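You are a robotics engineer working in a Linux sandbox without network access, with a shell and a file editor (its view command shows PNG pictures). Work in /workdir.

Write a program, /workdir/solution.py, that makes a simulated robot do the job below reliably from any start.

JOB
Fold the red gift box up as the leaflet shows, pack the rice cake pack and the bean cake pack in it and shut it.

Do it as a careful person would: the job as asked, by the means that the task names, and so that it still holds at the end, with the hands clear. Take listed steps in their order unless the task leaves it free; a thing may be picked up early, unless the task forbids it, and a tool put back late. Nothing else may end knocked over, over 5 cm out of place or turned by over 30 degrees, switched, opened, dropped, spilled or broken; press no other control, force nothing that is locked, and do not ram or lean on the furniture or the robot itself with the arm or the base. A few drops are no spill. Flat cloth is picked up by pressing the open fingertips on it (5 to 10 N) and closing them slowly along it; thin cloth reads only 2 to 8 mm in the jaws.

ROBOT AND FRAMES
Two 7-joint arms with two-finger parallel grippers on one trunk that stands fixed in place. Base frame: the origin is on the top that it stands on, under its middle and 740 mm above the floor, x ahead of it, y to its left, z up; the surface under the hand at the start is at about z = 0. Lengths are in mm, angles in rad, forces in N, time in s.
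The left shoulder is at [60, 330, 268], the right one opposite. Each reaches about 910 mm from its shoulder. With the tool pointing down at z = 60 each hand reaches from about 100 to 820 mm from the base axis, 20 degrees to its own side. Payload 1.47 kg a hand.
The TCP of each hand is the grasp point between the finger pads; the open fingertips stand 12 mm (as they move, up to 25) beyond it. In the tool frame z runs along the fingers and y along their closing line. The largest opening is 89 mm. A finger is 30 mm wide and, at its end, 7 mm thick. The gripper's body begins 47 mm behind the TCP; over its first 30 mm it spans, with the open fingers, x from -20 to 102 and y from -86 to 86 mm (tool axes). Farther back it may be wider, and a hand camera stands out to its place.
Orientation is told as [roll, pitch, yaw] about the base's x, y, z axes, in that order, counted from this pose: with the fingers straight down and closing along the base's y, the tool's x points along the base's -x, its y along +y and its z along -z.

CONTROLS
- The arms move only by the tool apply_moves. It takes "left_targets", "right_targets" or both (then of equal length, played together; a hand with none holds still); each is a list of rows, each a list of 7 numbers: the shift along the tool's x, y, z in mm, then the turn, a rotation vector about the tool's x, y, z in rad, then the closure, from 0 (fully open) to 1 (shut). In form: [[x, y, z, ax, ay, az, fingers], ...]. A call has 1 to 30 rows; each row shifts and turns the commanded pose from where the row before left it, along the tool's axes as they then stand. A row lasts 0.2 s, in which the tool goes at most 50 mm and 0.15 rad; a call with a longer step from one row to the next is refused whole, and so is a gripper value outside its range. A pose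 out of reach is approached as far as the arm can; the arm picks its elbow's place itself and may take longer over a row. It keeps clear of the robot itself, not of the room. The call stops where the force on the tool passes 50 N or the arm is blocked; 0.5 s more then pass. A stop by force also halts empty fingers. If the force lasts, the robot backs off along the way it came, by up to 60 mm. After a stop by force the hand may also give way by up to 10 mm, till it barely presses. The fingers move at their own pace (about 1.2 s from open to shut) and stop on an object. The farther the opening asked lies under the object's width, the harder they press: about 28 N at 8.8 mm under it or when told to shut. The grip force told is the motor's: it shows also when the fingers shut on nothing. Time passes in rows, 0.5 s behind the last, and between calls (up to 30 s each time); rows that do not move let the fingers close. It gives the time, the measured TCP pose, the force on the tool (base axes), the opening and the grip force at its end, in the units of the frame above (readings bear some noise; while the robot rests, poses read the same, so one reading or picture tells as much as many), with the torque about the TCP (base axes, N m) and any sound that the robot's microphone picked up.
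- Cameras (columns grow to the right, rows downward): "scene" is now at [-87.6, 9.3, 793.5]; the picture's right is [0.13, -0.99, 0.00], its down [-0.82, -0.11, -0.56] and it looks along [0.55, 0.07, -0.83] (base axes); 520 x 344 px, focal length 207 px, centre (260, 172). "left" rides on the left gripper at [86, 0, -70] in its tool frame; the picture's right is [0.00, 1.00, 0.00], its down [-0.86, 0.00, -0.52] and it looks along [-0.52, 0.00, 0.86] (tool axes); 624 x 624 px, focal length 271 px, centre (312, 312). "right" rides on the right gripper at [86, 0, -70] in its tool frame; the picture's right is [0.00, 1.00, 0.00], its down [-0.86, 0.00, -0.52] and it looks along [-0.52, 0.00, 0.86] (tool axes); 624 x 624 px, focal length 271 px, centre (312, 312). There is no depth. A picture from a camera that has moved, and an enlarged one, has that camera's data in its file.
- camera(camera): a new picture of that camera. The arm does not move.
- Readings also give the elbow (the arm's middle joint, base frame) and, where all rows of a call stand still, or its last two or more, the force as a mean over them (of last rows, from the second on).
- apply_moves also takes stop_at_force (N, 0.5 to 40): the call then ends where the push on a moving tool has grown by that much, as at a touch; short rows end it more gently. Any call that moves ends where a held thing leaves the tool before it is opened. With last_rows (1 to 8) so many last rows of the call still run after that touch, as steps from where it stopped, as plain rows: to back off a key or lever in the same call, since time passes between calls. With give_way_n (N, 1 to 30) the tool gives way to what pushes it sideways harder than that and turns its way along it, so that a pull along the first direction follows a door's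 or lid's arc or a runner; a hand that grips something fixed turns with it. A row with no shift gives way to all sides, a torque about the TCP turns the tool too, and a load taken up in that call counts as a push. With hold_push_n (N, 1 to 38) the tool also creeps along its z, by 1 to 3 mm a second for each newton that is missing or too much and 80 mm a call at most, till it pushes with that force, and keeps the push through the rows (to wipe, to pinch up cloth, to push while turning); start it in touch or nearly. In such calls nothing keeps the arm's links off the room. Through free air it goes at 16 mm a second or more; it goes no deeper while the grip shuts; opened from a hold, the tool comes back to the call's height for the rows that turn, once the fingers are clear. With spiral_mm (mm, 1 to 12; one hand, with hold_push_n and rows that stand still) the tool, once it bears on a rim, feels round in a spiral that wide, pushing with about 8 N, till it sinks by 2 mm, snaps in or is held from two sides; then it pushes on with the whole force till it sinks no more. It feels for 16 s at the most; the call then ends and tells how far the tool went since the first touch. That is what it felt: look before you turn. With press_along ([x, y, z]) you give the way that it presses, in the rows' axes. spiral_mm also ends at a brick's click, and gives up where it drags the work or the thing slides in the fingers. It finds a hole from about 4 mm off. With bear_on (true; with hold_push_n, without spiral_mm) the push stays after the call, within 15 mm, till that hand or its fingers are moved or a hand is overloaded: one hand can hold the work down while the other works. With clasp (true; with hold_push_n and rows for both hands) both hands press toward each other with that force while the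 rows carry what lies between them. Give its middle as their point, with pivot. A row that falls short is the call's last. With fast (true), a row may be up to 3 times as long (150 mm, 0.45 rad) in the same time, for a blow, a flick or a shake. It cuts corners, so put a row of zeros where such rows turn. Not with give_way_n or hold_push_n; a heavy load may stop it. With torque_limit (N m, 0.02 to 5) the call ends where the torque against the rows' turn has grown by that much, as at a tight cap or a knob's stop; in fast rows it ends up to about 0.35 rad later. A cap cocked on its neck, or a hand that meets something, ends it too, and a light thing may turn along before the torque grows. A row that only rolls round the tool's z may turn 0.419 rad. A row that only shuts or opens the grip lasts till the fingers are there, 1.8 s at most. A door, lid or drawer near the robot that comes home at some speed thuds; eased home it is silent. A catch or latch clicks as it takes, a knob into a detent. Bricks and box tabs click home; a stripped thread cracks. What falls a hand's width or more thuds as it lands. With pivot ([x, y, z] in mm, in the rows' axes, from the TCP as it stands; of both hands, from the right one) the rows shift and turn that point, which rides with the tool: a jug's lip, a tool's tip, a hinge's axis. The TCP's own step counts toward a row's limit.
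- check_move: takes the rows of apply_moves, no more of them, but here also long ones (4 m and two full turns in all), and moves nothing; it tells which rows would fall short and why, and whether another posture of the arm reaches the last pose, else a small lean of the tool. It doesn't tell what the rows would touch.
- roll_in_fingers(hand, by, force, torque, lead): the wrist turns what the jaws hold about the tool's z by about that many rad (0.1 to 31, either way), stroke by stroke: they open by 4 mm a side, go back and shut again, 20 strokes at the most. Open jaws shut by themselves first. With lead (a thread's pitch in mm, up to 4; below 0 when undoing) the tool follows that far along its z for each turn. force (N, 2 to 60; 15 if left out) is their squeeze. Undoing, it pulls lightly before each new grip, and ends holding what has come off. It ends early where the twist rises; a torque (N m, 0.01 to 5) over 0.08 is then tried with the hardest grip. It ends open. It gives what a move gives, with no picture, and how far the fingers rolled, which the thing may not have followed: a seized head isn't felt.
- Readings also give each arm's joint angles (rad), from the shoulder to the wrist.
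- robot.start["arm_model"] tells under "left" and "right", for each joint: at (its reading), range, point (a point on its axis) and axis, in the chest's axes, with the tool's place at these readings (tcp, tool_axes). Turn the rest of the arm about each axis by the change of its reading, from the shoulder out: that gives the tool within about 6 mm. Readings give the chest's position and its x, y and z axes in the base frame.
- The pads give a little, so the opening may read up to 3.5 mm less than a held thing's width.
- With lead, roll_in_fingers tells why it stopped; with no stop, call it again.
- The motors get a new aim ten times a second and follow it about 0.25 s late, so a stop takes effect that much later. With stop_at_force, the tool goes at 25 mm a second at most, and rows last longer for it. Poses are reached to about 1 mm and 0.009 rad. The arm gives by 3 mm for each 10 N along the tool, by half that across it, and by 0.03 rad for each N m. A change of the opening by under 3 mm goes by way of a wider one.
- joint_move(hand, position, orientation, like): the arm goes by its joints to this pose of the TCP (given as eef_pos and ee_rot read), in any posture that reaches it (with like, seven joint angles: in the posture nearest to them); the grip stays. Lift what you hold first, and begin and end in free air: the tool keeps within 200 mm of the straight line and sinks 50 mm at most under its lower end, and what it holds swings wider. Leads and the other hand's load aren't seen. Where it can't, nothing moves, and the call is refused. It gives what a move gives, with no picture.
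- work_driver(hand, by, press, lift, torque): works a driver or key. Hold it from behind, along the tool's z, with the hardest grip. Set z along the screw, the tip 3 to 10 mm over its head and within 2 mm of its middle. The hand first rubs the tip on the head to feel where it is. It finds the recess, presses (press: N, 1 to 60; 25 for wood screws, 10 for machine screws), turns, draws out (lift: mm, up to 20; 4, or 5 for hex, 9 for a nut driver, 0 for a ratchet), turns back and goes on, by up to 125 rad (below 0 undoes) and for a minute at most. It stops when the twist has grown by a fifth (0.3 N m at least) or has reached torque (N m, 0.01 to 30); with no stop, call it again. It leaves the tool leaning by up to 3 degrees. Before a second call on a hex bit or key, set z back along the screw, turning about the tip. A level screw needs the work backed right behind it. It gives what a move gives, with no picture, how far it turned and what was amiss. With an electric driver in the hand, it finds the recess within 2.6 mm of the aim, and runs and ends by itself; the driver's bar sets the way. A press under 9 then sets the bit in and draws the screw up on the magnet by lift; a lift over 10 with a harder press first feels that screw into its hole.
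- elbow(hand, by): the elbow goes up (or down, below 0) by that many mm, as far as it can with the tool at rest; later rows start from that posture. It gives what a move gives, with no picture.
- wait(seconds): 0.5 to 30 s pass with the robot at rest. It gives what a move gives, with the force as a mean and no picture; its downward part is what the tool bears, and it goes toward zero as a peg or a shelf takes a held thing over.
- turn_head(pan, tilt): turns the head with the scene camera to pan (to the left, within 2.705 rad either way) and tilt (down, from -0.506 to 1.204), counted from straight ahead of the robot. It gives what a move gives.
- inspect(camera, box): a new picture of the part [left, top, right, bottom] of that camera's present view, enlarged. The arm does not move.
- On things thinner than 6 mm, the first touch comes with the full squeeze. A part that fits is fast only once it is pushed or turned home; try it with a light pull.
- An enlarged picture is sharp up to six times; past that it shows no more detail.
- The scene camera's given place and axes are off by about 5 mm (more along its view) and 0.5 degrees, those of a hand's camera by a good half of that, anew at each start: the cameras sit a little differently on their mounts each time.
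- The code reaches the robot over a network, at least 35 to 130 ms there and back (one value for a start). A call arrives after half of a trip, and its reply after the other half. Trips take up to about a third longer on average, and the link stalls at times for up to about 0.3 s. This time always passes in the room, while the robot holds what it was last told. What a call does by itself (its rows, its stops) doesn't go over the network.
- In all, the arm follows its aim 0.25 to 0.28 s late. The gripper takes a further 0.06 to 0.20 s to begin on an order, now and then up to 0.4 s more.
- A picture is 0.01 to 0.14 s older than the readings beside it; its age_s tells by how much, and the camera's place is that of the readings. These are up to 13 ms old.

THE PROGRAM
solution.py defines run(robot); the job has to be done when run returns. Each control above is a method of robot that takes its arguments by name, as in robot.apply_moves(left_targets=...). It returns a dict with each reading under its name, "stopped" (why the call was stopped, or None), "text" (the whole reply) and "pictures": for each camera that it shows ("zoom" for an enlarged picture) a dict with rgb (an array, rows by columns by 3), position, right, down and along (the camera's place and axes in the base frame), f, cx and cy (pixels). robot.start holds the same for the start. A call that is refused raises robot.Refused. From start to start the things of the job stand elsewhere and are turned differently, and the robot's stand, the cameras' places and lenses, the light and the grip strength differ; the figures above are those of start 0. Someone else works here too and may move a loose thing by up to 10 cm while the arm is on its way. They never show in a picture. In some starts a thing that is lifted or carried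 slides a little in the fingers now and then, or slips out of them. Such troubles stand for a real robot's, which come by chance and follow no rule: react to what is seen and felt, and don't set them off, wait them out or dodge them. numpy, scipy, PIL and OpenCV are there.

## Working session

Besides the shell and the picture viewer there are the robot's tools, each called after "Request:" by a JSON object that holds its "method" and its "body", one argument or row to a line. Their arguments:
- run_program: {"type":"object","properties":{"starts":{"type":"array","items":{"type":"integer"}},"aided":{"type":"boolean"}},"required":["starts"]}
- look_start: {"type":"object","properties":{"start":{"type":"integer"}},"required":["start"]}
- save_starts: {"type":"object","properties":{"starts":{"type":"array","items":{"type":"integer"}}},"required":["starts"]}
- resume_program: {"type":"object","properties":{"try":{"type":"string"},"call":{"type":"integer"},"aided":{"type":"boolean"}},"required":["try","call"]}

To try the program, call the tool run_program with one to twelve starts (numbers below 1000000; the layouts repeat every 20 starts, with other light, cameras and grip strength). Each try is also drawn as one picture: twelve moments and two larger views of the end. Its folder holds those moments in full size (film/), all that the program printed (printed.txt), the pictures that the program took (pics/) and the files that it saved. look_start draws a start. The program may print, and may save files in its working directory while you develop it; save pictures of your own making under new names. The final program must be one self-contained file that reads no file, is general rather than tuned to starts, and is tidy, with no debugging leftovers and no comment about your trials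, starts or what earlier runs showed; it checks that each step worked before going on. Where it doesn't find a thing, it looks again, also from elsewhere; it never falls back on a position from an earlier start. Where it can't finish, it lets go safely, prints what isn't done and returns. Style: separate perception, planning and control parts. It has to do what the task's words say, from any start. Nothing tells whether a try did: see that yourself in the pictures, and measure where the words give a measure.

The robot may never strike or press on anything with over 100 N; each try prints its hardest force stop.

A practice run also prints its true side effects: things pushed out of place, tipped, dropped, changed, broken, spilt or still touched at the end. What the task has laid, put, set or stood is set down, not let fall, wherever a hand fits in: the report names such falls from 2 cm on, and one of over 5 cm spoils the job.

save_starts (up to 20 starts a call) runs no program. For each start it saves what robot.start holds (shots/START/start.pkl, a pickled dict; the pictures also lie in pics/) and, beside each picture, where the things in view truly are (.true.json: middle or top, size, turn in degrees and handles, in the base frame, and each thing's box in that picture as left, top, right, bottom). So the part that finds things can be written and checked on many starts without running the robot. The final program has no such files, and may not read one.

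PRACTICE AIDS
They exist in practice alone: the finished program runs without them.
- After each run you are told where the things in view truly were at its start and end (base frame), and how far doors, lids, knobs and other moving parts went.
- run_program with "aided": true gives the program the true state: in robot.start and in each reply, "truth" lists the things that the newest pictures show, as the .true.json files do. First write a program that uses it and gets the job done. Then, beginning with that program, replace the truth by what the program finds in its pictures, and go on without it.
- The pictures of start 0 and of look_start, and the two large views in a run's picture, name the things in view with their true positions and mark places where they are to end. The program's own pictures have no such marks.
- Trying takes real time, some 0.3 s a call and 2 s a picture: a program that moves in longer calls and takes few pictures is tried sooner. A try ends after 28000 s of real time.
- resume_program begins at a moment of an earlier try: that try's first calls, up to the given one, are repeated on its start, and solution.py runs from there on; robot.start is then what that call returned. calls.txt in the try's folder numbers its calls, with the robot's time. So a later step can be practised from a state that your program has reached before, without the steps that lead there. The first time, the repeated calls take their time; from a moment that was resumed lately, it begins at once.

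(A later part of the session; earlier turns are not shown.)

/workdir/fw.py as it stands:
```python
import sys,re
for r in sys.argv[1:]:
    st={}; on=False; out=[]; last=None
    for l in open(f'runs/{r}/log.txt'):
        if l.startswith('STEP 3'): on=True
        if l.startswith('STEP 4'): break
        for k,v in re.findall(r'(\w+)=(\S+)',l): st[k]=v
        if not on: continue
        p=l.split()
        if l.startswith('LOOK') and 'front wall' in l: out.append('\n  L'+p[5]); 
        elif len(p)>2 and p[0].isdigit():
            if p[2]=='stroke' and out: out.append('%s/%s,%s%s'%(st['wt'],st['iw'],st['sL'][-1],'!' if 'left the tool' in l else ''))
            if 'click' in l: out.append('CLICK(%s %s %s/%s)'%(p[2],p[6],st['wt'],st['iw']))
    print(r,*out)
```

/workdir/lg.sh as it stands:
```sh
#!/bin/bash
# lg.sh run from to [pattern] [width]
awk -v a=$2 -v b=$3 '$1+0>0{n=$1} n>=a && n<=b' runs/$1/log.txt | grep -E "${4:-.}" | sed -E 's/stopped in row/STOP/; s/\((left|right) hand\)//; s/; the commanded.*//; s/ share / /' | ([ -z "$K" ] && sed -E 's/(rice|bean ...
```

Request:
{"method": "run_program", "body": {
  "starts": [54,53,56,48,59,41,46,52],
  "aided": true
}}

```text
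start 54: the program ran to its end; ended at 810 s after 693 calls; force stops 0; side effects: none; picture: runs/061_start54/film.png
truly, at the start (base frame, mm): red gift box middle [429.0, -56.0, 2.0], turned 53.0 degrees; rice cake pack middle [738.0, -263.0, 17.0], turned -141.0 degrees; red gift box inside top [427.0, -55.0, 3.0], turned 53.0 degrees; bean cake pack middle [801.0, -340.0, 17.0], turned -141.0 degrees; red gift box right side middle [500.0, 37.0, 2.0], turned to -0.0 degrees (shut 90.0, open 0.0); red gift box right back ear middle [428.0, 92.0, 2.0], turned to 0.0 degrees (shut 90.0, open 0.0); red gift box back wall middle [354.0, 2.0, 2.0], turned to -0.0 degrees (shut 90.0, open 0.0); red gift box right front ear middle [572.0, -18.0, 2.0], turned to -0.0 degrees (shut 90.0, open 0.0); leaflet middle [222.0, -256.0, 133.0], turned 133.0 degrees; red gift box right lid wing middle [343.0, 141.0, 2.0], turned to 0.0 degrees (shut 90.0, open 0.0); red gift box front wall middle [504.0, -113.0, 2.0], turned to -0.0 degrees (shut 90.0, open 0.0); red gift box lid middle [283.0, 57.0, 2.0], turned to -0.0 degrees (shut 90.0, open 0.0); red gift box wall top middle [531.0, -134.0, 2.0], turned to -0.0 degrees (shut 90.0, open 0.0); red gift box left side middle [358.0, -149.0, 2.0], turned to -0.0 degrees (shut 90.0, open 0.0); red gift box left back ear middle [286.0, -94.0, 2.0], turned to 0.0 degrees (shut 90.0, open 0.0); red gift box inner wall middle [557.0, -154.0, 2.0], turned to -0.0 degrees (shut 90.0, open 0.0)
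truly, at the end (base frame, mm): red gift box middle [392.0, -3.0, 2.0], turned 57.0 degrees; rice cake pack middle [384.0, 2.0, 12.0], turned -123.0 degrees; red gift box inside top [391.0, -2.0, 3.0], turned 57.0 degrees; bean cake pack middle [387.0, 7.0, 30.0], turned -123.0 degrees; red gift box lid flap middle [217.0, 113.0, 134.0], turned to 49.8 degrees (shut 90.0, open 0.0); red gift box left lid wing middle [223.0, 13.0, 93.0], turned to 95.3 degrees (shut 90.0, open 0.0); red gift box wall top middle [443.0, -36.0, 63.0], turned to 86.1 degrees (shut 90.0, open 0.0); red gift box lid middle [258.0, 86.0, 73.0], turned to -0.1 degrees (shut 90.0, open 0.0); red gift box right front ear middle [474.0, 12.0, 32.0], turned to 89.6 degrees (shut 90.0, open 0.0); red gift box front wall middle [446.0, -38.0, 32.0], turned to 89.5 degrees (shut 90.0, open 0.0); red gift box inner wall middle [440.0, -34.0, 33.0], turned to 93.2 degrees (shut 90.0, open 0.0); red gift box right lid wing middle [311.0, 147.0, 93.0], turned to 94.8 degrees (shut 90.0, open 0.0); red gift box right side middle [440.0, 70.0, 32.0], turned to 89.7 degrees (shut 90.0, open 0.0); red gift box left front ear middle [411.0, -84.0, 33.0], turned to 89.6 degrees (shut 90.0, open 0.0); red gift box right back ear middle [373.0, 79.0, 32.0], turned to 89.4 degrees (shut 90.0, open 0.0); red gift box left side middle [344.0, -75.0, 32.0], turned to 89.0 degrees (shut 90.0, open 0.0)
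truly, parts that move: red gift box right side turns from 90 (shut) to 0 (open) degrees: -0 at the start, -0 to 137.4 on the way, 89.7 at the end; red gift box right back ear turns from 90 (shut) to 0 (open) degrees: 0 at the start, -5.2 to 159.1 on the way, 89.4 at the end; red gift box back wall turns from 90 (shut) to 0 (open) degrees: -0 at the start, -0.9 to 88.9 on the way, 36.8 at the end; red gift box right front ear turns from 90 (shut) to 0 (open) degrees: -0 at the start, -5.2 to 159.1 on the way, 89.6 at the end; red gift box right lid wing turns from 90 (shut) to 0 (open) degrees: 0 at the start, 0 to 164 on the way, 94.8 at the end; red gift box front wall turns from 90 (shut) to 0 (open) degrees: -0 at the start, -0 to 90.9 on the way, 89.5 at the end; red gift box lid turns from 90 (shut) to 0 (open) degrees: -0 at the start, -0.1 to 7.8 on the way, -0.1 at the end; red gift box wall top turns from 90 (shut) to 0 (open) degrees: -0 at the start, -0 to 89.5 on the way, 86.1 at the end
FAILED 689 507:the rice cake pack has left its place 617:a pose is out of reach 639:a pose is out of reach 662:a pose is out of reach

start 53: the program ran to its end; ended at 702 s after 591 calls; force stops 0; side effects: none; picture: runs/061_start53/film.png
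truly, at the start (base frame, mm): red gift box middle [266.0, 154.0, 2.0], turned 98.0 degrees; rice cake pack middle [750.0, 118.0, 17.0], turned 53.0 degrees; red gift box inside top [265.0, 154.0, 3.0], turned 98.0 degrees; bean cake pack middle [670.0, 178.0, 17.0], turned 53.0 degrees; leaflet middle [293.0, -123.0, 133.0], turned -168.0 degrees; red gift box left front ear middle [373.0, 52.0, 2.0], turned to -0.0 degrees (shut 90.0, open 0.0); red gift box left side middle [284.0, 38.0, 2.0], turned to -0.0 degrees (shut 90.0, open 0.0); red gift box inner wall middle [427.0, 178.0, 2.0], turned to -0.0 degrees (shut 90.0, open 0.0); red gift box wall top middle [394.0, 173.0, 2.0], turned to -0.0 degrees (shut 90.0, open 0.0); red gift box front wall middle [360.0, 168.0, 2.0], turned to -0.0 degrees (shut 90.0, open 0.0); red gift box right front ear middle [338.0, 283.0, 2.0], turned to -0.0 degrees (shut 90.0, open 0.0); red gift box left back ear middle [194.0, 25.0, 2.0], turned to 0.0 degrees (shut 90.0, open 0.0); red gift box right side middle [249.0, 270.0, 2.0], turned to -0.0 degrees (shut 90.0, open 0.0); bamboo board middle [710.0, 148.0, 6.0], turned 53.0 degrees; racket charging dock middle [840.0, -230.0, 301.0], turned -90.0 degrees
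truly, at the end (base frame, mm): red gift box middle [414.0, 148.0, 2.0], turned 87.0 degrees; red gift box right lid wing middle [414.0, 229.0, 41.0], turned to 92.7 degrees (shut 90.0, open 0.0); red gift box left lid wing middle [406.0, 67.0, 40.0], turned to 92.6 degrees (shut 90.0, open 0.0); red gift box right side middle [418.0, 235.0, 32.0], turned to 89.7 degrees (shut 90.0, open 0.0); red gift box left side middle [410.0, 61.0, 32.0], turned to 89.3 degrees (shut 90.0, open 0.0); red gift box left front ear middle [472.0, 88.0, 32.0], turned to 89.6 degrees (shut 90.0, open 0.0); red gift box wall top middle [475.0, 145.0, 63.0], turned to 88.5 degrees (shut 90.0, open 0.0); red gift box lid middle [407.0, 148.0, 62.0], turned to 92.1 degrees (shut 90.0, open 0.0); red gift box left back ear middle [350.0, 94.0, 32.0], turned to 89.5 degrees (shut 90.0, open 0.0); leaflet middle [293.0, -123.0, 133.0], turned -168.0 degrees; red gift box lid flap middle [467.0, 145.0, 37.0], turned to 87.8 degrees (shut 90.0, open 0.0); red gift box inner wall middle [471.0, 145.0, 33.0], turned to 90.8 degrees (shut 90.0, open 0.0); red gift box front wall middle [478.0, 145.0, 32.0], turned to 89.5 degrees (shut 90.0, open 0.0); red gift box back wall middle [349.0, 151.0, 32.0], turned to 87.9 degrees (shut 90.0, open 0.0); bamboo board middle [710.0, 148.0, 6.0], turned 53.0 degrees
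truly, parts that move: red gift box left front ear turns from 90 (shut) to 0 (open) degrees: -0 at the start, -3.9 to 157.1 on the way, 89.6 at the end; red gift box left side turns from 90 (shut) to 0 (open) degrees: -0 at the start, -0 to 136.6 on the way, 89.3 at the end; red gift box inner wall turns from 90 (shut) to 0 (open) degrees: -0 at the start, -0 to 120.1 on the way, 90.8 at the end; red gift box wall top turns from 90 (shut) to 0 (open) degrees: -0 at the start, -0 to 90.4 on the way, 88.5 at the end; red gift box front wall turns from 90 (shut) to 0 (open) degrees: -0 at the start, -0 to 91.1 on the way, 89.5 at the end; red gift box right front ear turns from 90 (shut) to 0 (open) degrees: -0 at the start, -4.1 to 159 on the way, 89.6 at the end; red gift box left back ear turns from 90 (shut) to 0 (open) degrees: 0 at the start, -3.9 to 156.1 on the way, 89.5 at the end; red gift box right side turns from 90 (shut) to 0 (open) degrees: -0 at the start, -0 to 136.7 on the way, 89.7 at the end
DONE 591

start 56: the program ran to its end; ended at 703 s after 583 calls; force stops 0; side effects: none; picture: runs/061_start56/film.png
truly, at the start (base frame, mm): red gift box middle [293.0, 151.0, 2.0], turned 82.0 degrees; rice cake pack middle [643.0, 46.0, 17.0], turned 3.0 degrees; red gift box inside top [291.0, 151.0, 3.0], turned 82.0 degrees; bean cake pack middle [638.0, 146.0, 17.0], turned 3.0 degrees; leaflet middle [315.0, -101.0, 133.0], turned 178.0 degrees; red gift box right front ear middle [399.0, 254.0, 2.0], turned to -0.0 degrees (shut 90.0, open 0.0); red gift box right side middle [309.0, 267.0, 2.0], turned to -0.0 degrees (shut 90.0, open 0.0); red gift box front wall middle [387.0, 138.0, 2.0], turned to -0.0 degrees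 (shut 90.0, open 0.0); racket charging dock middle [840.0, -230.0, 301.0], turned -90.0 degrees; red gift box wall top middle [420.0, 133.0, 2.0], turned to -0.0 degrees (shut 90.0, open 0.0); red gift box inner wall middle [453.0, 128.0, 2.0], turned to -0.0 degrees (shut 90.0, open 0.0); red gift box right back ear middle [220.0, 280.0, 2.0], turned to 0.0 degrees (shut 90.0, open 0.0); bamboo board middle [640.0, 96.0, 6.0], turned 3.0 degrees; red gift box left front ear middle [366.0, 23.0, 2.0], turned to -0.0 degrees (shut 90.0, open 0.0); red gift box back wall middle [199.0, 164.0, 2.0], turned to -0.0 degrees (shut 90.0, open 0.0); red gift box left side middle [276.0, 35.0, 2.0], turned to -0.0 degrees (shut 90.0, open 0.0)
truly, at the end (base frame, mm): red gift box middle [448.0, 180.0, 2.0], turned 90.0 degrees; red gift box left lid wing middle [443.0, 99.0, 38.0], turned to 92.7 degrees (shut 90.0, open 0.0); red gift box right lid wing middle [443.0, 261.0, 38.0], turned to 92.7 degrees (shut 90.0, open 0.0); red gift box left side middle [448.0, 93.0, 32.0], turned to 89.6 degrees (shut 90.0, open 0.0); red gift box right side middle [448.0, 266.0, 32.0], turned to 89.6 degrees (shut 90.0, open 0.0); red gift box left front ear middle [508.0, 122.0, 32.0], turned to 89.6 degrees (shut 90.0, open 0.0); red gift box wall top middle [509.0, 180.0, 63.0], turned to 87.7 degrees (shut 90.0, open 0.0); red gift box lid middle [441.0, 180.0, 60.0], turned to 94.0 degrees (shut 90.0, open 0.0); red gift box left back ear middle [387.0, 123.0, 32.0], turned to 89.5 degrees (shut 90.0, open 0.0); red gift box inner wall middle [505.0, 180.0, 33.0], turned to 91.6 degrees (shut 90.0, open 0.0); red gift box lid flap middle [500.0, 180.0, 32.0], turned to 85.8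 degrees (shut 90.0, open 0.0); red gift box front wall middle [512.0, 180.0, 32.0], turned to 89.5 degrees (shut 90.0, open 0.0); leaflet middle [315.0, -101.0, 133.0], turned 178.0 degrees; red gift box back wall middle [382.0, 180.0, 32.0], turned to 88.0 degrees (shut 90.0, open 0.0); bamboo board middle [641.0, 96.0, 6.0], turned 2.0 degrees; racket charging dock middle [840.0, -230.0, 301.0], turned -90.0 degrees
truly, parts that move: red gift box right front ear turns from 90 (shut) to 0 (open) degrees: -0 at the start, -3.9 to 160.9 on the way, 89.6 at the end; red gift box right side turns from 90 (shut) to 0 (open) degrees: -0 at the start, -0 to 136.6 on the way, 89.6 at the end; red gift box front wall turns from 90 (shut) to 0 (open) degrees: -0 at the start, -0 to 90.9 on the way, 89.5 at the end; red gift box wall top turns from 90 (shut) to 0 (open) degrees: -0 at the start, -0 to 89.8 on the way, 87.7 at the end; red gift box inner wall turns from 90 (shut) to 0 (open) degrees: -0 at the start, -0 to 122 on the way, 91.6 at the end; red gift box right back ear turns from 90 (shut) to 0 (open) degrees: 0 at the start, -3.9 to 159.6 on the way, 89.5 at the end; red gift box left front ear turns from 90 (shut) to 0 (open) degrees: -0 at the start, -3.1 to 155.3 on the way, 89.6 at the end; red gift box back wall turns from 90 (shut) to 0 (open) degrees: -0 at the start, -0.9 to 90.4 on the way, 88 at the end
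DONE 582 382:the right hand met nothing to press on

start 48: the program ran to its end; ended at 733 s after 608 calls; force stops 0; side effects: none; picture: runs/061_start48/film.png
truly, at the start (base frame, mm): red gift box middle [408.0, 145.0, 2.0], turned 99.0 degrees; rice cake pack middle [788.0, 95.0, 17.0], turned -113.0 degrees; red gift box inside top [407.0, 144.0, 3.0], turned 99.0 degrees; bean cake pack middle [880.0, 56.0, 17.0], turned -113.0 degrees; leaflet middle [365.0, -127.0, 133.0], turned -173.0 degrees; red gift box right side middle [389.0, 260.0, 2.0], turned to -0.0 degrees (shut 90.0, open 0.0); red gift box right front ear middle [478.0, 275.0, 2.0], turned to -0.0 degrees (shut 90.0, open 0.0); red gift box right back ear middle [300.0, 246.0, 2.0], turned to 0.0 degrees (shut 90.0, open 0.0); red gift box front wall middle [502.0, 160.0, 2.0], turned to -0.0 degrees (shut 90.0, open 0.0); red gift box wall top middle [535.0, 165.0, 2.0], turned to -0.0 degrees (shut 90.0, open 0.0); red gift box inner wall middle [568.0, 171.0, 2.0], turned to -0.0 degrees (shut 90.0, open 0.0); red gift box back wall middle [315.0, 129.0, 2.0], turned to -0.0 degrees (shut 90.0, open 0.0); red gift box left side middle [427.0, 29.0, 2.0], turned to -0.0 degrees (shut 90.0, open 0.0); red gift box right lid wing middle [207.0, 217.0, 2.0], turned to 0.0 degrees (shut 90.0, open 0.0); red gift box left back ear middle [338.0, 15.0, 2.0], turned to 0.0 degrees (shut 90.0, open 0.0); red gift box left front ear middle [516.0, 44.0, 2.0], turned to -0.0 degrees (shut 90.0, open 0.0)
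truly, at the end (base frame, mm): red gift box middle [422.0, 165.0, 2.0], turned 91.0 degrees; red gift box left lid wing middle [419.0, 85.0, 40.0], turned to 93.7 degrees (shut 90.0, open 0.0); red gift box right lid wing middle [417.0, 246.0, 41.0], turned to 93.8 degrees (shut 90.0, open 0.0); red gift box left side middle [424.0, 78.0, 32.0], turned to 89.3 degrees (shut 90.0, open 0.0); red gift box right side middle [421.0, 252.0, 32.0], turned to 89.7 degrees (shut 90.0, open 0.0); red gift box left front ear middle [484.0, 109.0, 32.0], turned to 89.6 degrees (shut 90.0, open 0.0); leaflet middle [365.0, -127.0, 133.0], turned -173.0 degrees; red gift box wall top middle [483.0, 166.0, 63.0], turned to 88.2 degrees (shut 90.0, open 0.0); red gift box lid middle [415.0, 165.0, 62.0], turned to 92.1 degrees (shut 90.0, open 0.0); red gift box left back ear middle [362.0, 107.0, 32.0], turned to 89.5 degrees (shut 90.0, open 0.0); red gift box lid flap middle [475.0, 166.0, 36.0], turned to 87.7 degrees (shut 90.0, open 0.0); red gift box inner wall middle [479.0, 166.0, 33.0], turned to 91.2 degrees (shut 90.0, open 0.0); red gift box front wall middle [486.0, 166.0, 32.0], turned to 89.5 degrees (shut 90.0, open 0.0); red gift box back wall middle [357.0, 164.0, 32.0], turned to 87.9 degrees (shut 90.0, open 0.0); bamboo board middle [834.0, 75.0, 6.0], turned -113.0 degrees
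truly, parts that move: red gift box right side turns from 90 (shut) to 0 (open) degrees: -0 at the start, -0 to 137.6 on the way, 89.7 at the end; red gift box right front ear turns from 90 (shut) to 0 (open) degrees: -0 at the start, -5.6 to 159.5 on the way, 89.6 at the end; red gift box right back ear turns from 90 (shut) to 0 (open) degrees: 0 at the start, -5.6 to 158.7 on the way, 89.5 at the end; red gift box front wall turns from 90 (shut) to 0 (open) degrees: -0 at the start, -0 to 91 on the way, 89.5 at the end; red gift box wall top turns from 90 (shut) to 0 (open) degrees: -0 at the start, -0 to 90.2 on the way, 88.2 at the end; red gift box inner wall turns from 90 (shut) to 0 (open) degrees: -0 at the start, -0 to 121.5 on the way, 91.2 at the end; red gift box back wall turns from 90 (shut) to 0 (open) degrees: -0 at the start, -0.9 to 90.4 on the way, 87.9 at the end; red gift box left side turns from 90 (shut) to 0 (open) degrees: -0 at the start, -0 to 137.3 on the way, 89.3 at the end
DONE 608

start 59: the program ran to its end; ended at 389 s after 337 calls; force stops 2, the hardest at 54 N; side effects: gift front is still touched; gift inner is still touched; gift flap is still touched; gift right side is still touched; picture: runs/061_start59/film.png
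truly, at the start (base frame, mm): red gift box middle [472.0, 248.0, 2.0], turned 92.0 degrees; rice cake pack middle [766.0, 24.0, 17.0], turned 154.0 degrees; red gift box inside top [470.0, 248.0, 3.0], turned 92.0 degrees; bean cake pack middle [722.0, -65.0, 17.0], turned 154.0 degrees; leaflet middle [366.0, -73.0, 133.0], turned -173.0 degrees; red gift box back wall middle [377.0, 245.0, 2.0], turned to -0.0 degrees (shut 90.0, open 0.0); red gift box lid middle [288.0, 242.0, 2.0], turned to -0.0 degrees (shut 90.0, open 0.0); red gift box left side middle [475.0, 130.0, 2.0], turned to -0.0 degrees (shut 90.0, open 0.0); red gift box right back ear middle [378.0, 362.0, 2.0], turned to 0.0 degrees (shut 90.0, open 0.0); red gift box left front ear middle [565.0, 133.0, 2.0], turned to -0.0 degrees (shut 90.0, open 0.0); red gift box left back ear middle [385.0, 128.0, 2.0], turned to 0.0 degrees (shut 90.0, open 0.0); red gift box right side middle [468.0, 365.0, 2.0], turned to -0.0 degrees (shut 90.0, open 0.0); red gift box right lid wing middle [282.0, 346.0, 2.0], turned to 0.0 degrees (shut 90.0, open 0.0); red gift box left lid wing middle [288.0, 138.0, 2.0], turned to 0.0 degrees (shut 90.0, open 0.0); red gift box front wall middle [567.0, 250.0, 2.0], turned to -0.0 degrees (shut 90.0, open 0.0); red gift box lid flap middle [203.0, 240.0, 2.0], turned to -0.0 degrees (shut 90.0, open 0.0)
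truly, at the end (base frame, mm): red gift box middle [380.0, 309.0, 230.0], turned 111.0 degrees; rice cake pack middle [766.0, 24.0, 17.0], turned 154.0 degrees; red gift box inside top [378.0, 308.0, 230.0], turned 111.0 degrees; bean cake pack middle [722.0, -65.0, 17.0], turned 154.0 degrees; red gift box right front ear middle [404.0, 368.0, 294.0], turned to 90.5 degrees (shut 90.0, open 0.0); red gift box wall top middle [416.0, 305.0, 310.0], turned to 47.8 degrees (shut 90.0, open 0.0); red gift box inner wall middle [414.0, 310.0, 282.0], turned to 116.3 degrees (shut 90.0, open 0.0); red gift box front wall middle [428.0, 316.0, 282.0], turned to 90.4 degrees (shut 90.0, open 0.0); red gift box right side middle [340.0, 379.0, 275.0], turned to 87.1 degrees (shut 90.0, open 0.0); red gift box left front ear middle [445.0, 261.0, 270.0], turned to 90.5 degrees (shut 90.0, open 0.0); red gift box left side middle [403.0, 219.0, 239.0], turned to 87.3 degrees (shut 90.0, open 0.0); red gift box right back ear middle [296.0, 336.0, 247.0], turned to 89.2 degrees (shut 90.0, open 0.0); red gift box left back ear middle [337.0, 229.0, 223.0], turned to 86.6 degrees (shut 90.0, open 0.0); red gift box back wall middle [296.0, 283.0, 196.0], turned to 5.6 degrees (shut 90.0, open 0.0); red gift box left lid wing middle [248.0, 160.0, 153.0], turned to 1.2 degrees (shut 90.0, open 0.0); red gift box lid middle [213.0, 255.0, 175.0], turned to 5.1 degrees (shut 90.0, open 0.0)
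truly, parts that move: red gift box back wall turns from 90 (shut) to 0 (open) degrees: -0 at the start, -0.9 to 6 on the way, 5.6 at the end; red gift box lid turns from 90 (shut) to 0 (open) degrees: -0 at the start, -0.1 to 5.1 on the way, 5.1 at the end; red gift box left side turns from 90 (shut) to 0 (open) degrees: -0 at the start, -0 to 136 on the way, 87.3 at the end; red gift box right back ear turns from 90 (shut) to 0 (open) degrees: 0 at the start, -6.6 to 160.6 on the way, 89.2 at the end; red gift box left front ear turns from 90 (shut) to 0 (open) degrees: -0 at the start, -3 to 157.5 on the way, 90.5 at the end; red gift box left back ear turns from 90 (shut) to 0 (open) degrees: 0 at the start, -3 to 156.5 on the way, 86.6 at the end; red gift box right side turns from 90 (shut) to 0 (open) degrees: -0 at the start, -0 to 138.1 on the way, 87.1 at the end; red gift box right lid wing turns from 90 (shut) to 0 (open) degrees: 0 at the start, 0 to 0.2 on the way, 0.2 at the end
FAILED 336 75:n the other arm); the commanded pose is now the measured one 327: arm was blocked; the commanded pose is now the measured one 334: after the stop); the commanded pose is now the measured one

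start 41: the program ran to its end; ended at 696 s after 567 calls; force stops 0; side effects: none; picture: runs/061_start41/film.png
truly, at the start (base frame, mm): red gift box middle [294.0, 168.0, 2.0], turned 95.0 degrees; rice cake pack middle [631.0, 221.0, 17.0], turned -56.0 degrees; red gift box inside top [292.0, 168.0, 3.0], turned 95.0 degrees; bean cake pack middle [713.0, 278.0, 17.0], turned -56.0 degrees; red gift box left front ear middle [394.0, 60.0, 2.0], turned to -0.0 degrees (shut 90.0, open 0.0); leaflet middle [283.0, -90.0, 133.0], turned -174.0 degrees; red gift box right front ear middle [373.0, 293.0, 2.0], turned to -0.0 degrees (shut 90.0, open 0.0); red gift box inner wall middle [455.0, 183.0, 2.0], turned to -0.0 degrees (shut 90.0, open 0.0); red gift box wall top middle [422.0, 180.0, 2.0], turned to -0.0 degrees (shut 90.0, open 0.0); red gift box right side middle [284.0, 285.0, 2.0], turned to -0.0 degrees (shut 90.0, open 0.0); red gift box left side middle [304.0, 52.0, 2.0], turned to -0.0 degrees (shut 90.0, open 0.0); red gift box front wall middle [388.0, 177.0, 2.0], turned to -0.0 degrees (shut 90.0, open 0.0); racket charging dock middle [840.0, -230.0, 301.0], turned -90.0 degrees; red gift box right back ear middle [194.0, 277.0, 2.0], turned to 0.0 degrees (shut 90.0, open 0.0); bamboo board middle [672.0, 249.0, 6.0], turned -56.0 degrees; red gift box left back ear middle [215.0, 44.0, 2.0], turned to 0.0 degrees (shut 90.0, open 0.0)
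truly, at the end (base frame, mm): red gift box middle [419.0, 188.0, 2.0], turned 96.0 degrees; red gift box left lid wing middle [422.0, 107.0, 39.0], turned to 92.8 degrees (shut 90.0, open 0.0); red gift box right lid wing middle [406.0, 268.0, 39.0], turned to 94.0 degrees (shut 90.0, open 0.0); red gift box left side middle [427.0, 102.0, 32.0], turned to 89.5 degrees (shut 90.0, open 0.0); red gift box right side middle [410.0, 275.0, 32.0], turned to 89.8 degrees (shut 90.0, open 0.0); red gift box left front ear middle [485.0, 137.0, 32.0], turned to 89.6 degrees (shut 90.0, open 0.0); red gift box wall top middle [479.0, 194.0, 63.0], turned to 88.1 degrees (shut 90.0, open 0.0); red gift box lid middle [412.0, 188.0, 61.0], turned to 93.2 degrees (shut 90.0, open 0.0); red gift box left back ear middle [364.0, 125.0, 32.0], turned to 89.5 degrees (shut 90.0, open 0.0); red gift box lid flap middle [471.0, 193.0, 34.0], turned to 86.7 degrees (shut 90.0, open 0.0); red gift box inner wall middle [476.0, 194.0, 33.0], turned to 91.3 degrees (shut 90.0, open 0.0); red gift box front wall middle [483.0, 195.0, 32.0], turned to 89.5 degrees (shut 90.0, open 0.0); red gift box back wall middle [354.0, 182.0, 32.0], turned to 88.0 degrees (shut 90.0, open 0.0); leaflet middle [283.0, -90.0, 133.0], turned -174.0 degrees; bamboo board middle [672.0, 249.0, 6.0], turned -56.0 degrees
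truly, parts that move: red gift box left front ear turns from 90 (shut) to 0 (open) degrees: -0 at the start, -6.9 to 155.6 on the way, 89.6 at the end; red gift box right front ear turns from 90 (shut) to 0 (open) degrees: -0 at the start, -4.9 to 159.6 on the way, 89.6 at the end; red gift box inner wall turns from 90 (shut) to 0 (open) degrees: -0 at the start, -0 to 122.1 on the way, 91.3 at the end; red gift box wall top turns from 90 (shut) to 0 (open) degrees: -0 at the start, -0 to 90.1 on the way, 88.1 at the end; red gift box right side turns from 90 (shut) to 0 (open) degrees: -0 at the start, -0 to 137.2 on the way, 89.8 at the end; red gift box left side turns from 90 (shut) to 0 (open) degrees: -0 at the start, -0 to 138.2 on the way, 89.5 at the end; red gift box front wall turns from 90 (shut) to 0 (open) degrees: -0 at the start, -0 to 90.8 on the way, 89.5 at the end; red gift box right back ear turns from 90 (shut) to 0 (open) degrees: 0 at the start, -4.9 to 158.6 on the way, 89.5 at the end
DONE 567

start 46: the program ran to its end; ended at 703 s after 571 calls; force stops 0; side effects: none; picture: runs/061_start46/film.png
truly, at the start (base frame, mm): red gift box middle [426.0, 239.0, 2.0], turned 113.0 degrees; rice cake pack middle [820.0, 59.0, 17.0], turned 12.0 degrees; red gift box inside top [425.0, 239.0, 3.0], turned 113.0 degrees; bean cake pack middle [800.0, 157.0, 17.0], turned 12.0 degrees; leaflet middle [371.0, -128.0, 133.0], turned 172.0 degrees; red gift box right side middle [380.0, 347.0, 2.0], turned to -0.0 degrees (shut 90.0, open 0.0); red gift box right front ear middle [463.0, 382.0, 2.0], turned to -0.0 degrees (shut 90.0, open 0.0); red gift box front wall middle [514.0, 277.0, 2.0], turned to -0.0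 degrees (shut 90.0, open 0.0); red gift box wall top middle [545.0, 290.0, 2.0], turned to 0.0 degrees (shut 90.0, open 0.0); red gift box right back ear middle [298.0, 311.0, 2.0], turned to 0.0 degrees (shut 90.0, open 0.0); red gift box back wall middle [339.0, 202.0, 2.0], turned to -0.0 degrees (shut 90.0, open 0.0); red gift box inner wall middle [575.0, 303.0, 2.0], turned to 0.0 degrees (shut 90.0, open 0.0); red gift box left side middle [473.0, 132.0, 2.0], turned to -0.0 degrees (shut 90.0, open 0.0); red gift box left front ear middle [555.0, 167.0, 2.0], turned to -0.0 degrees (shut 90.0, open 0.0); red gift box left back ear middle [390.0, 96.0, 2.0], turned to 0.0 degrees (shut 90.0, open 0.0); red gift box left lid wing middle [295.0, 70.0, 2.0], turned to 0.0 degrees (shut 90.0, open 0.0)
truly, at the end (base frame, mm): red gift box middle [465.0, 157.0, 2.0], turned 84.0 degrees; red gift box left lid wing middle [452.0, 76.0, 40.0], turned to 91.7 degrees (shut 90.0, open 0.0); red gift box right lid wing middle [470.0, 237.0, 40.0], turned to 93.5 degrees (shut 90.0, open 0.0); red gift box left side middle [455.0, 70.0, 32.0], turned to 89.3 degrees (shut 90.0, open 0.0); red gift box right side middle [474.0, 243.0, 32.0], turned to 89.8 degrees (shut 90.0, open 0.0); red gift box left front ear middle [519.0, 93.0, 32.0], turned to 89.6 degrees (shut 90.0, open 0.0); red gift box wall top middle [526.0, 150.0, 63.0], turned to 87.6 degrees (shut 90.0, open 0.0); leaflet middle [371.0, -128.0, 133.0], turned 172.0 degrees; red gift box lid middle [458.0, 157.0, 62.0], turned to 92.2 degrees (shut 90.0, open 0.0); red gift box left back ear middle [398.0, 106.0, 32.0], turned to 89.5 degrees (shut 90.0, open 0.0); red gift box lid flap middle [517.0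, 151.0, 36.0], turned to 87.6 degrees (shut 90.0, open 0.0); red gift box inner wall middle [522.0, 150.0, 33.0], turned to 91.8 degrees (shut 90.0, open 0.0); red gift box front wall middle [529.0, 149.0, 32.0], turned to 89.5 degrees (shut 90.0, open 0.0); red gift box back wall middle [400.0, 164.0, 32.0], turned to 87.9 degrees (shut 90.0, open 0.0); bamboo board middle [810.0, 108.0, 6.0], turned 12.0 degrees
truly, parts that move: red gift box right side turns from 90 (shut) to 0 (open) degrees: -0 at the start, -0 to 137.8 on the way, 89.8 at the end; red gift box right front ear turns from 90 (shut) to 0 (open) degrees: -0 at the start, -6 to 162.1 on the way, 89.6 at the end; red gift box front wall turns from 90 (shut) to 0 (open) degrees: -0 at the start, -0 to 91.1 on the way, 89.5 at the end; red gift box wall top turns from 90 (shut) to 0 (open) degrees: 0 at the start, 0 to 89.8 on the way, 87.6 at the end; red gift box right back ear turns from 90 (shut) to 0 (open) degrees: 0 at the start, -6 to 159.8 on the way, 89.5 at the end; red gift box back wall turns from 90 (shut) to 0 (open) degrees: -0 at the start, -0.9 to 90.4 on the way, 87.9 at the end; red gift box inner wall turns from 90 (shut) to 0 (open) degrees: 0 at the start, 0 to 121.4 on the way, 91.8 at the end; red gift box left side turns from 90 (shut) to 0 (open) degrees: -0 at the start, -0 to 136.7 on the way, 89.3 at the end
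DONE 571

start 52: the program ran to its end; ended at 670 s after 547 calls; force stops 0; side effects: none; picture: runs/061_start52/film.png
truly, at the start (base frame, mm): red gift box middle [319.0, 161.0, 2.0], turned 70.0 degrees; rice cake pack middle [735.0, 51.0, 17.0], turned 152.0 degrees; red gift box inside top [317.0, 162.0, 3.0], turned 70.0 degrees; bean cake pack middle [688.0, -38.0, 17.0], turned 152.0 degrees; red gift box right front ear middle [443.0, 240.0, 2.0], turned to -0.0 degrees (shut 90.0, open 0.0); red gift box right side middle [359.0, 271.0, 2.0], turned to -0.0 degrees (shut 90.0, open 0.0); leaflet middle [319.0, -104.0, 133.0], turned 179.0 degrees; red gift box right back ear middle [274.0, 302.0, 2.0], turned to 0.0 degrees (shut 90.0, open 0.0); red gift box front wall middle [408.0, 129.0, 2.0], turned to -0.0 degrees (shut 90.0, open 0.0); red gift box wall top middle [439.0, 117.0, 2.0], turned to -0.0 degrees (shut 90.0, open 0.0); red gift box inner wall middle [471.0, 106.0, 2.0], turned to -0.0 degrees (shut 90.0, open 0.0); red gift box left front ear middle [363.0, 20.0, 2.0], turned to -0.0 degrees (shut 90.0, open 0.0); red gift box back wall middle [230.0, 194.0, 2.0], turned to -0.0 degrees (shut 90.0, open 0.0); red gift box right lid wing middle [178.0, 323.0, 2.0], turned to 0.0 degrees (shut 90.0, open 0.0); red gift box left side middle [278.0, 51.0, 2.0], turned to -0.0 degrees (shut 90.0, open 0.0); red gift box lid middle [145.0, 224.0, 2.0], turned to -0.0 degrees (shut 90.0, open 0.0)
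truly, at the end (base frame, mm): red gift box middle [450.0, 177.0, 2.0], turned 90.0 degrees; red gift box left lid wing middle [445.0, 95.0, 40.0], turned to 92.0 degrees (shut 90.0, open 0.0); red gift box right lid wing middle [446.0, 257.0, 40.0], turned to 94.2 degrees (shut 90.0, open 0.0); red gift box left side middle [449.0, 90.0, 32.0], turned to 89.4 degrees (shut 90.0, open 0.0); red gift box right side middle [450.0, 263.0, 32.0], turned to 89.6 degrees (shut 90.0, open 0.0); red gift box left front ear middle [510.0, 119.0, 32.0], turned to 89.6 degrees (shut 90.0, open 0.0); red gift box wall top middle [511.0, 176.0, 63.0], turned to 87.9 degrees (shut 90.0, open 0.0); red gift box lid middle [443.0, 177.0, 62.0], turned to 92.7 degrees (shut 90.0, open 0.0); red gift box left back ear middle [389.0, 119.0, 32.0], turned to 89.5 degrees (shut 90.0, open 0.0); red gift box lid flap middle [502.0, 176.0, 35.0], turned to 87.1 degrees (shut 90.0, open 0.0); red gift box inner wall middle [507.0, 176.0, 33.0], turned to 91.4 degrees (shut 90.0, open 0.0); red gift box front wall middle [514.0, 176.0, 32.0], turned to 89.5 degrees (shut 90.0, open 0.0); leaflet middle [319.0, -104.0, 133.0], turned 179.0 degrees; red gift box back wall middle [385.0, 177.0, 32.0], turned to 88.0 degrees (shut 90.0, open 0.0); bamboo board middle [712.0, 7.0, 6.0], turned 152.0 degrees
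truly, parts that move: red gift box right front ear turns from 90 (shut) to 0 (open) degrees: -0 at the start, -5 to 160.2 on the way, 89.6 at the end; red gift box right side turns from 90 (shut) to 0 (open) degrees: -0 at the start, -0 to 137.2 on the way, 89.6 at the end; red gift box right back ear turns from 90 (shut) to 0 (open) degrees: 0 at the start, -5 to 160.2 on the way, 89.5 at the end; red gift box front wall turns from 90 (shut) to 0 (open) degrees: -0 at the start, -0 to 91.3 on the way, 89.5 at the end; red gift box wall top turns from 90 (shut) to 0 (open) degrees: -0 at the start, -0 to 90.1 on the way, 87.9 at the end; red gift box inner wall turns from 90 (shut) to 0 (open) degrees: -0 at the start, -0 to 121.2 on the way, 91.4 at the end; red gift box left front ear turns from 90 (shut) to 0 (open) degrees: -0 at the start, -3.9 to 157.6 on the way, 89.6 at the end; red gift box back wall turns from 90 (shut) to 0 (open) degrees: -0 at the start, -0.9 to 90.4 on the way, 88 at the end
DONE 547
```

```bash
cd /workdir; ./lg.sh 061_start59 70 78 . 250; ./lg.sh 061_start59 314 340 . 230; echo; ./lg.sh 061_start54 612 618 . 250; grep -E "leant" runs/061_start54/log.txt | cut -c1-140 | head -3; echo; ./lg.sh 061_start56 364 384 . 110
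```

```text
70 82 joint_move R 416,182,154 w0 F0,1,0 o0 e0 c151u 
CALIB True [63. 93. 79. 90.] [ 0.9  1.7 10.4 -0.3 -0.2 -0.1] [ 2.1 -0.3  3.6  0.  -0.4  0.1] [-3.8  1.   0.9 -0.2  0.4 -0.1]
LOOK err 0.7,-0.1,0.7  0.71 
STEP 1 74 folding the sides up
REFUSED joint_move it found no way there; nothing moved [395.30596800211896, 208.69808640214944, 92.77893979721676]
75 87 hover L 417,239,103 w0 F1,0,-1 o-3 e58  stops so far: 1, the hardest at 53 N STOP 13 : the force on the tool passed its limit at 53 N (the readings are from after the stop) (hand on the other arm)
TROUBLE a move was cut short: STOP 13 : the force on the tool passed its limit at 53 N (the readings are from after the stop) (hand on the other arm)
76 88 rise L 418,239,151 w0 F-1,0,0 o0 e59  stops so far: 1, the hardest at 53 N
77 90 rise R 396,162,162 w0 F-2,-2,-2 o2 e0 c168u  stops so far: 1, the hardest at 53 N
LOOK err -0.1,-0.9,0.7  0.66 
314 367 press R 459,169,90 w0 F-3,-2,30 o0 e-3 c150u box=396,232,2,y8,t1 stops so far: 1, the hardest at 53 N
315 368 press R 458,169,90 w0 F-1,0,28 o0 e-3 c150u iw=118 box=396,232,2,y8,t0 stops so far: 1, the hardest at 53 N
316 368 press R 458,169,90 w0 F0,-2,28 o0 e-3 c150u bw=0 stops so far: 1, the hardest at 53 N
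317 369 press R 458,169,90 w0 F1,-2,30 o1 e-3 c150u  stops so far: 1, the hardest at 53 N
318 370 press R 458,169,90 w0 F-1,-2,33 o0 e-3 c150u wt=62 stops so far: 1, the hardest at 53 N
319 370 press R 458,169,90 w0 F0,-1,33 o0 e-3 c151u  stops so far: 1, the hardest at 53 N
320 371 press R 458,169,90 w0 F0,-1,33 o0 e-3 c151u iw=117 stops so far: 1, the hardest at 53 N
321 372 press R 458,169,90 w0 F-1,-3,36 o0 e-3 c151u wt=63 stops so far: 1, the hardest at 53 N
322 373 press R 458,169,90 w0 F0,-2,34 o0 e-3 c151u wt=64 iw=116 stops so far: 1, the hardest at 53 N
323 374 press R 458,169,90 w0 F-1,-2,37 o0 e-3 c151u wt=65 iw=115 stops so far: 1, the hardest at 53 N
324 374 press R 458,169,90 w0 F2,-1,36 o0 e-3 c151u wt=66 iw=114 stops so far: 1, the hardest at 53 N
325 375 press R 458,169,89 w0 F-2,-1,39 o0 e-3 c151u wt=67 iw=113 stops so far: 1, the hardest at 53 N
326 376 press R 458,169,89 w0 F-1,-2,40 o0 e-3 c152u wt=68 iw=112 stops so far: 1, the hardest at 53 N
327 377 press R 457,168,90 w0 F-1,-2,2 o1 e-3 c152u wt=70 iw=110 box=396,231,2,y7,t0 stops so far: 2, the hardest at 53 N STOP 1 : the arm was blocked
TROUBLE a move was cut short: STOP 1 : the arm was blocked
328 380 rise L 448,292,156 w9 F0,1,-3 o2 e0 bw=6 wR=4 wt=61 iw=118 box=389,273,74,y7,t42 stops so far: 2, the hardest at 53 N
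329 382 rise R 456,168,154 w0 F1,0,0 o0 e-4 c164u bw=5 lid=3 box=388,272,75,y7,t41 stops so far: 2, the hardest at 53 N
LOOK  0.09 NOT SEEN
333 385 rise L 446,290,227 w10 F-1,1,-1 o-1 e0 bw=0 wR=1 wt=59 box=391,275,140,y10,t44 stops so far: 2, the hardest at 53 N
334 387 joint_move L 401,347,321 w48 F6,-8,-3 o0 e18 bw=6 lid=5 beL=89 sL=87 wt=44 iw=124 box=382,308,228,y21,t27 the left upper arm leant on something, up to 51 N hardest press of base, trunk or arm so far: 38 N stops so far: 3, 
TROUBLE a move was cut short: stopped : the force on the tool passed its limit at 54 N (the readings are from after the stop)
FAILED a move was cut short: stopped : the force on the tool passed its limit at 54 N (the readings are from after the stop)
335 388 back_off L 399,349,321 w60 F1,-1,-1 o0 e18 sR=87 wt=48 iw=116 box=380,309,230,y21,t26 the left upper arm leant on something, up to 10 N hardest press of base, trunk or arm so far: 38 N stops so far: 3, the hardest at 54 N
336 389 rise R 456,166,154 w0 F0,0,-1 o0 e-4 c165u  hardest press of base, trunk or arm so far: 38 N stops so far: 3, the hardest at 54 N

612 723 press L 494,-11,80 w0 F0,1,19 o0 e45  hardest press of base, trunk or arm so far: 40 N
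613 724 bear L 494,-11,80 w0 F0,0,21 o0 e45  hardest press of base, trunk or arm so far: 40 N
LOOK err -0.3,-0.1,0.1  0.67 
REFUSED joint_move it found no way there; nothing moved [165.86059567802874, 116.36889757269407, 221.36215175444607]
617 730 hover R 189,84,221 w0 F0,1,0 o20 e0 c120u  right hand out of reach, approached as far as the arm can: row 22 (row 22: the arm would meet the other arm; short by 12.0 mm and 0.122 rad) hardest press of base, trunk or arm so far: 40 N
TROUBLE a pose is out of reach
618 733 rise L 488,-6,207 w0 F0,1,0 o0 e43 box=395,-5,2,y-35,t0   hardest press of base, trunk or arm so far: 40 N
LOOK err -0.6,0.6,0.4 back wall 38/37 lid -1/0 flap 50/50 0.57 
569 676 joint_move R 774,-354,104 w0 F0,-1,1 o0 e14 c80u  the right upper arm leant on something, up to 7 N
570 678 hover R 774,-354,105 w72 F1,0,-1 o0 e14 c81u  the right upper arm leant on something, up to 6 N
571 679 close_in R 773,-354,83 w72 F0,0,-1 o0 e14 c78u  the right upper arm leant on something, up to 11 N

367 443 prise_up R 184,210,36 w55 F0,-1,0 o22 e0 c144u 
368 444 prise_up R 188,209,25 w55 F-3,0,1 o22 e1 c142u 
369 445 press R 189,208,26 w56 F-3,4,-1 o22 e1 c142u fl=1
370 446 press R 192,208,27 w56 F-3,0,5 o22 e1 c142u fl=0
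371 447 press R 195,208,27 w55 F-1,-1,4 o21 e1 c142u 
372 448 press R 197,206,28 w55 F1,0,2 o22 e1 c143u 
373 449 press R 198,206,27 w55 F-1,1,3 o22 e1 c142u 
374 450 press R 200,206,28 w55 F-1,1,2 o21 e1 c142u 
375 451 press R 202,206,27 w55 F-1,1,3 o22 e1 c142u 
376 451 press R 204,206,27 w55 F-2,0,3 o21 e1 c142u 
377 452 press R 207,206,28 w55 F-2,0,4 o22 e1 c142u 
378 453 press R 210,204,28 w55 F0,0,1 o22 e2 c142u 
379 454 press R 213,205,29 w55 F0,-1,0 o21 e2 c142u 
380 455 press R 214,204,29 w55 F-1,0,0 o21 e2 c142u 
381 455 press R 217,204,29 w55 F0,-1,-1 o22 e2 c142u 
382 456 press R 220,204,29 w55 F1,0,0 o23 e2 c142u 
TROUBLE the right hand met nothing to press on
383 460 rise R 219,204,186 w55 F0,-1,0 o22 e1 c168u 
384 464 rise L 289,228,196 w0 F-1,0,0 o0 e63 
LOOK err -0.5,0.8,0.0 flap -0/0 0.70 
```

```bash
cd /workdir && sed -i 's#s/ share / /#s/ share / /; s/stops so far: [0-9]+, the hardest at [0-9]+ N//; s/hardest press of base, trunk or arm so far: /HP/#' lg.sh; python3 fw.py $(cd runs; ls -d 061_*) | grep -E "^  L9./9. ." | awk '{print $2,$4,$6,$(NF-4),$(NF-3),$(NF-1),$NF}'; for r in 59 46; do ./lg.sh 061_start$r 200 330 "lock_front|let_go" 100 | head -5; done; ./lg.sh 061_start54 0 600 HP 200 | head -2;  grep -hoE "^[0-9]+ .*leaflet=[^ ]*" runs/061_start54/log.txt | awk '{print $1,$3,$5,$9,$10,$NF}'; grep -l "hardest press" runs/05[05]_*/log.txt runs/061*/log.txt
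```

```text
40/36,4 56/44,4! 53/60,4! 54/114,7 58/121,8 F-1,-1,22 80/100)
43/34,5 62/36,6 61/59,6 59/110,7 61/118,8 F-1,-2,24 80/100)
33/45,5 50/51,5! 56/60,5 53/118,7 57/122,8 F-1,-2,21 80/100)
32/46,5 45/57,5 56/67,6 52/115,7 56/121,8 F-1,-1,34 80/100)
38/39,4 60/40,5 60/63,6 60/112,7 61/118,8 F-1,-3,22 80/100)
39/37,4 61/40,5 60/52,5 58/112,7 60/119,8 F0,0,0 88/92)
31/45,2 47/56,4 53/72,6 51/119,7 56/122,8 F-1,-2,22 80/100)
33/43,4 49/51,5 58/64,6 51/87,6 51/99,6 56/113,7 59/120,8
296 346 let_go R 377,139,48 w50 F0,0,0 o0 e-2 c148f wt=60 
298 353 lock_front_wall L 450,290,47 w9 F0,0,0 o0 e0 iw=119 
299 354 lock_front_wall L 449,290,47 w9 F1,0,0 o0 e0 wt=59 iw=120 
300 356 lock_front_wall R 458,170,97 w0 F0,0,0 o0 e-3 c148u  
301 357 lock_front_wall R 458,169,91 w0 F-2,0,5 o0 e-3 c147u wt=60 
229 278 let_go L 422,246,49 w50 F0,0,0 o1 e24 sL=80 box=411,159,2,y-9,t0
289 351 let_go R 367,78,49 w50 F0,-1,1 o1 e-1 c143f box=408,162,2,y-9,t0
291 354 lock_front_wall L 476,202,48 w9 F0,0,0 o0 e0 
292 355 lock_front_wall L 476,202,48 w11 F1,1,0 o0 e0 wt=56 beL=89 iw=121
293 357 lock_front_wall R 456,82,100 w0 F0,0,-1 o0 e0 c165f wt=59 iw=120
1 rise 459,50,323 e0 box=429,-56,2,y-37,t0 leaflet=222,-256,133,y133,t0
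576 joint_move 578,-184,107 e4 c113u leaflet=225,-253,133,y133,t0
runs/050_start25/log.txt
runs/061_start54/log.txt
runs/061_start59/log.txt
```

```bash
cd /workdir && grep -B5 -A1 -m1 "hardest press" runs/061_start54/log.txt | cut -c1-190; grep -E "leant" runs/061_start54/log.txt | cut -c1-120 | tail -n +4; echo; ./lg.sh 061_start54 270 330 "lock_front|let_go|wt=|click" 100 | tail -16;  ./lg.sh 061_start53 250 330 "lock_front_wall L" 100 | head -2
```

```text
568 675 joint_move R 537,-323,220 w0 F-1,0,0 o0 e-1 c116u 
569 676 joint_move R 774,-354,104 w0 F0,-1,1 o0 e14 c80u  the right upper arm leant on something, up to 7 N
570 678 hover R 774,-354,105 w72 F1,0,-1 o0 e14 c81u  the right upper arm leant on something, up to 6 N
571 679 close_in R 773,-354,83 w72 F0,0,-1 o0 e14 c78u  the right upper arm leant on something, up to 11 N
PACK bean right err -0,2,-0 sure 0.83
573 680 carry_in R 777,-353,40 w72 F0,1,0 o0 e13 c69u  the right upper arm leant on something, up to 40 N hardest press of base, trunk or arm so far: 40 N
574 682 carry_in R 776,-354,40 w48 F-1,0,0 o0 e13 c70u bean=798,-332,17,y-134,t0 the right upper arm leant on something, up to 40 N hardest press of base, trunk or arm so far: 40 N
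573 680 carry_in R 777,-353,40 w72 F0,1,0 o0 e13 c69u  the right upper arm leant on something, up to 40 N hardest press 
574 682 carry_in R 776,-354,40 w48 F-1,0,0 o0 e13 c70u bean=798,-332,17,y-134,t0 the right upper arm leant on something,
575 684 rise R 777,-353,107 w48 F-1,0,-1 o0 e13 c81u bean=799,-331,85,y-134,t0 the right upper arm leant on something, u

278 324 stroke L 409,41,48 w9 F2,2,2 o8 e0 sL=88 wt=60 sR=88 iw=119
279 326 let_go R 247,12,49 w49 F0,0,0 o0 e0 c114u 
281 333 lock_front_wall L 409,41,47 w9 F1,0,0 o0 e0 
282 335 lock_front_wall L 409,41,48 w9 F1,0,0 o0 e0 wt=59 iw=120 box=332,53,2,y-47,t0
283 336 lock_front_wall R 319,-41,103 w0 F0,1,0 o0 e0 c116u bw=-1 box=332,52,3,y-47,t0
284 337 lock_front_wall R 317,-39,91 w0 F-1,-2,7 o1 e0 c116u bw=0 box=332,53,2,y-47,t0
285 338 press R 317,-39,91 w0 F-2,-5,11 o-1 e0 c116u wt=60
294 345 press R 317,-39,90 w0 F-1,-1,27 o0 e0 c116u wt=61
303 352 press R 316,-39,90 w0 F-2,-4,42 o0 e0 c116u wt=62
306 354 press R 316,-39,90 w0 F-2,-3,43 o0 e0 c116u wt=63
308 356 lock_front_wall L 409,41,48 w30 F0,0,0 o33 e0 sL=89 bw=-1 wt=88 sR=89 iw=92 box=332,53,2,y-4
309 357 press R 316,-39,87 w0 F2,2,36 o0 e0 c116u wt=89 box=332,53,2,y-47,t0
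311 360 lock_front_wall R 316,-39,87 w0 F0,0,35 o0 e0 c116u 
312 361 rise L 410,46,156 w30 F0,0,0 o34 e0 wt=90
313 363 rise R 314,-39,175 w0 F0,0,0 o0 e-1 c116u bw=0 wt=88 box=331,51,2,y-48,t0
328 382 let_go L 481,63,50 w50 F0,0,0 o0 e34 box=412,11,2,y-53,t0
291 345 lock_front_wall L 394,251,47 w9 F1,0,1 o0 e0 
292 346 lock_front_wall L 394,251,47 w10 F0,-1,-1 o0 e0 iw=120 wt=58 box=345,190,2,y12,t0
```

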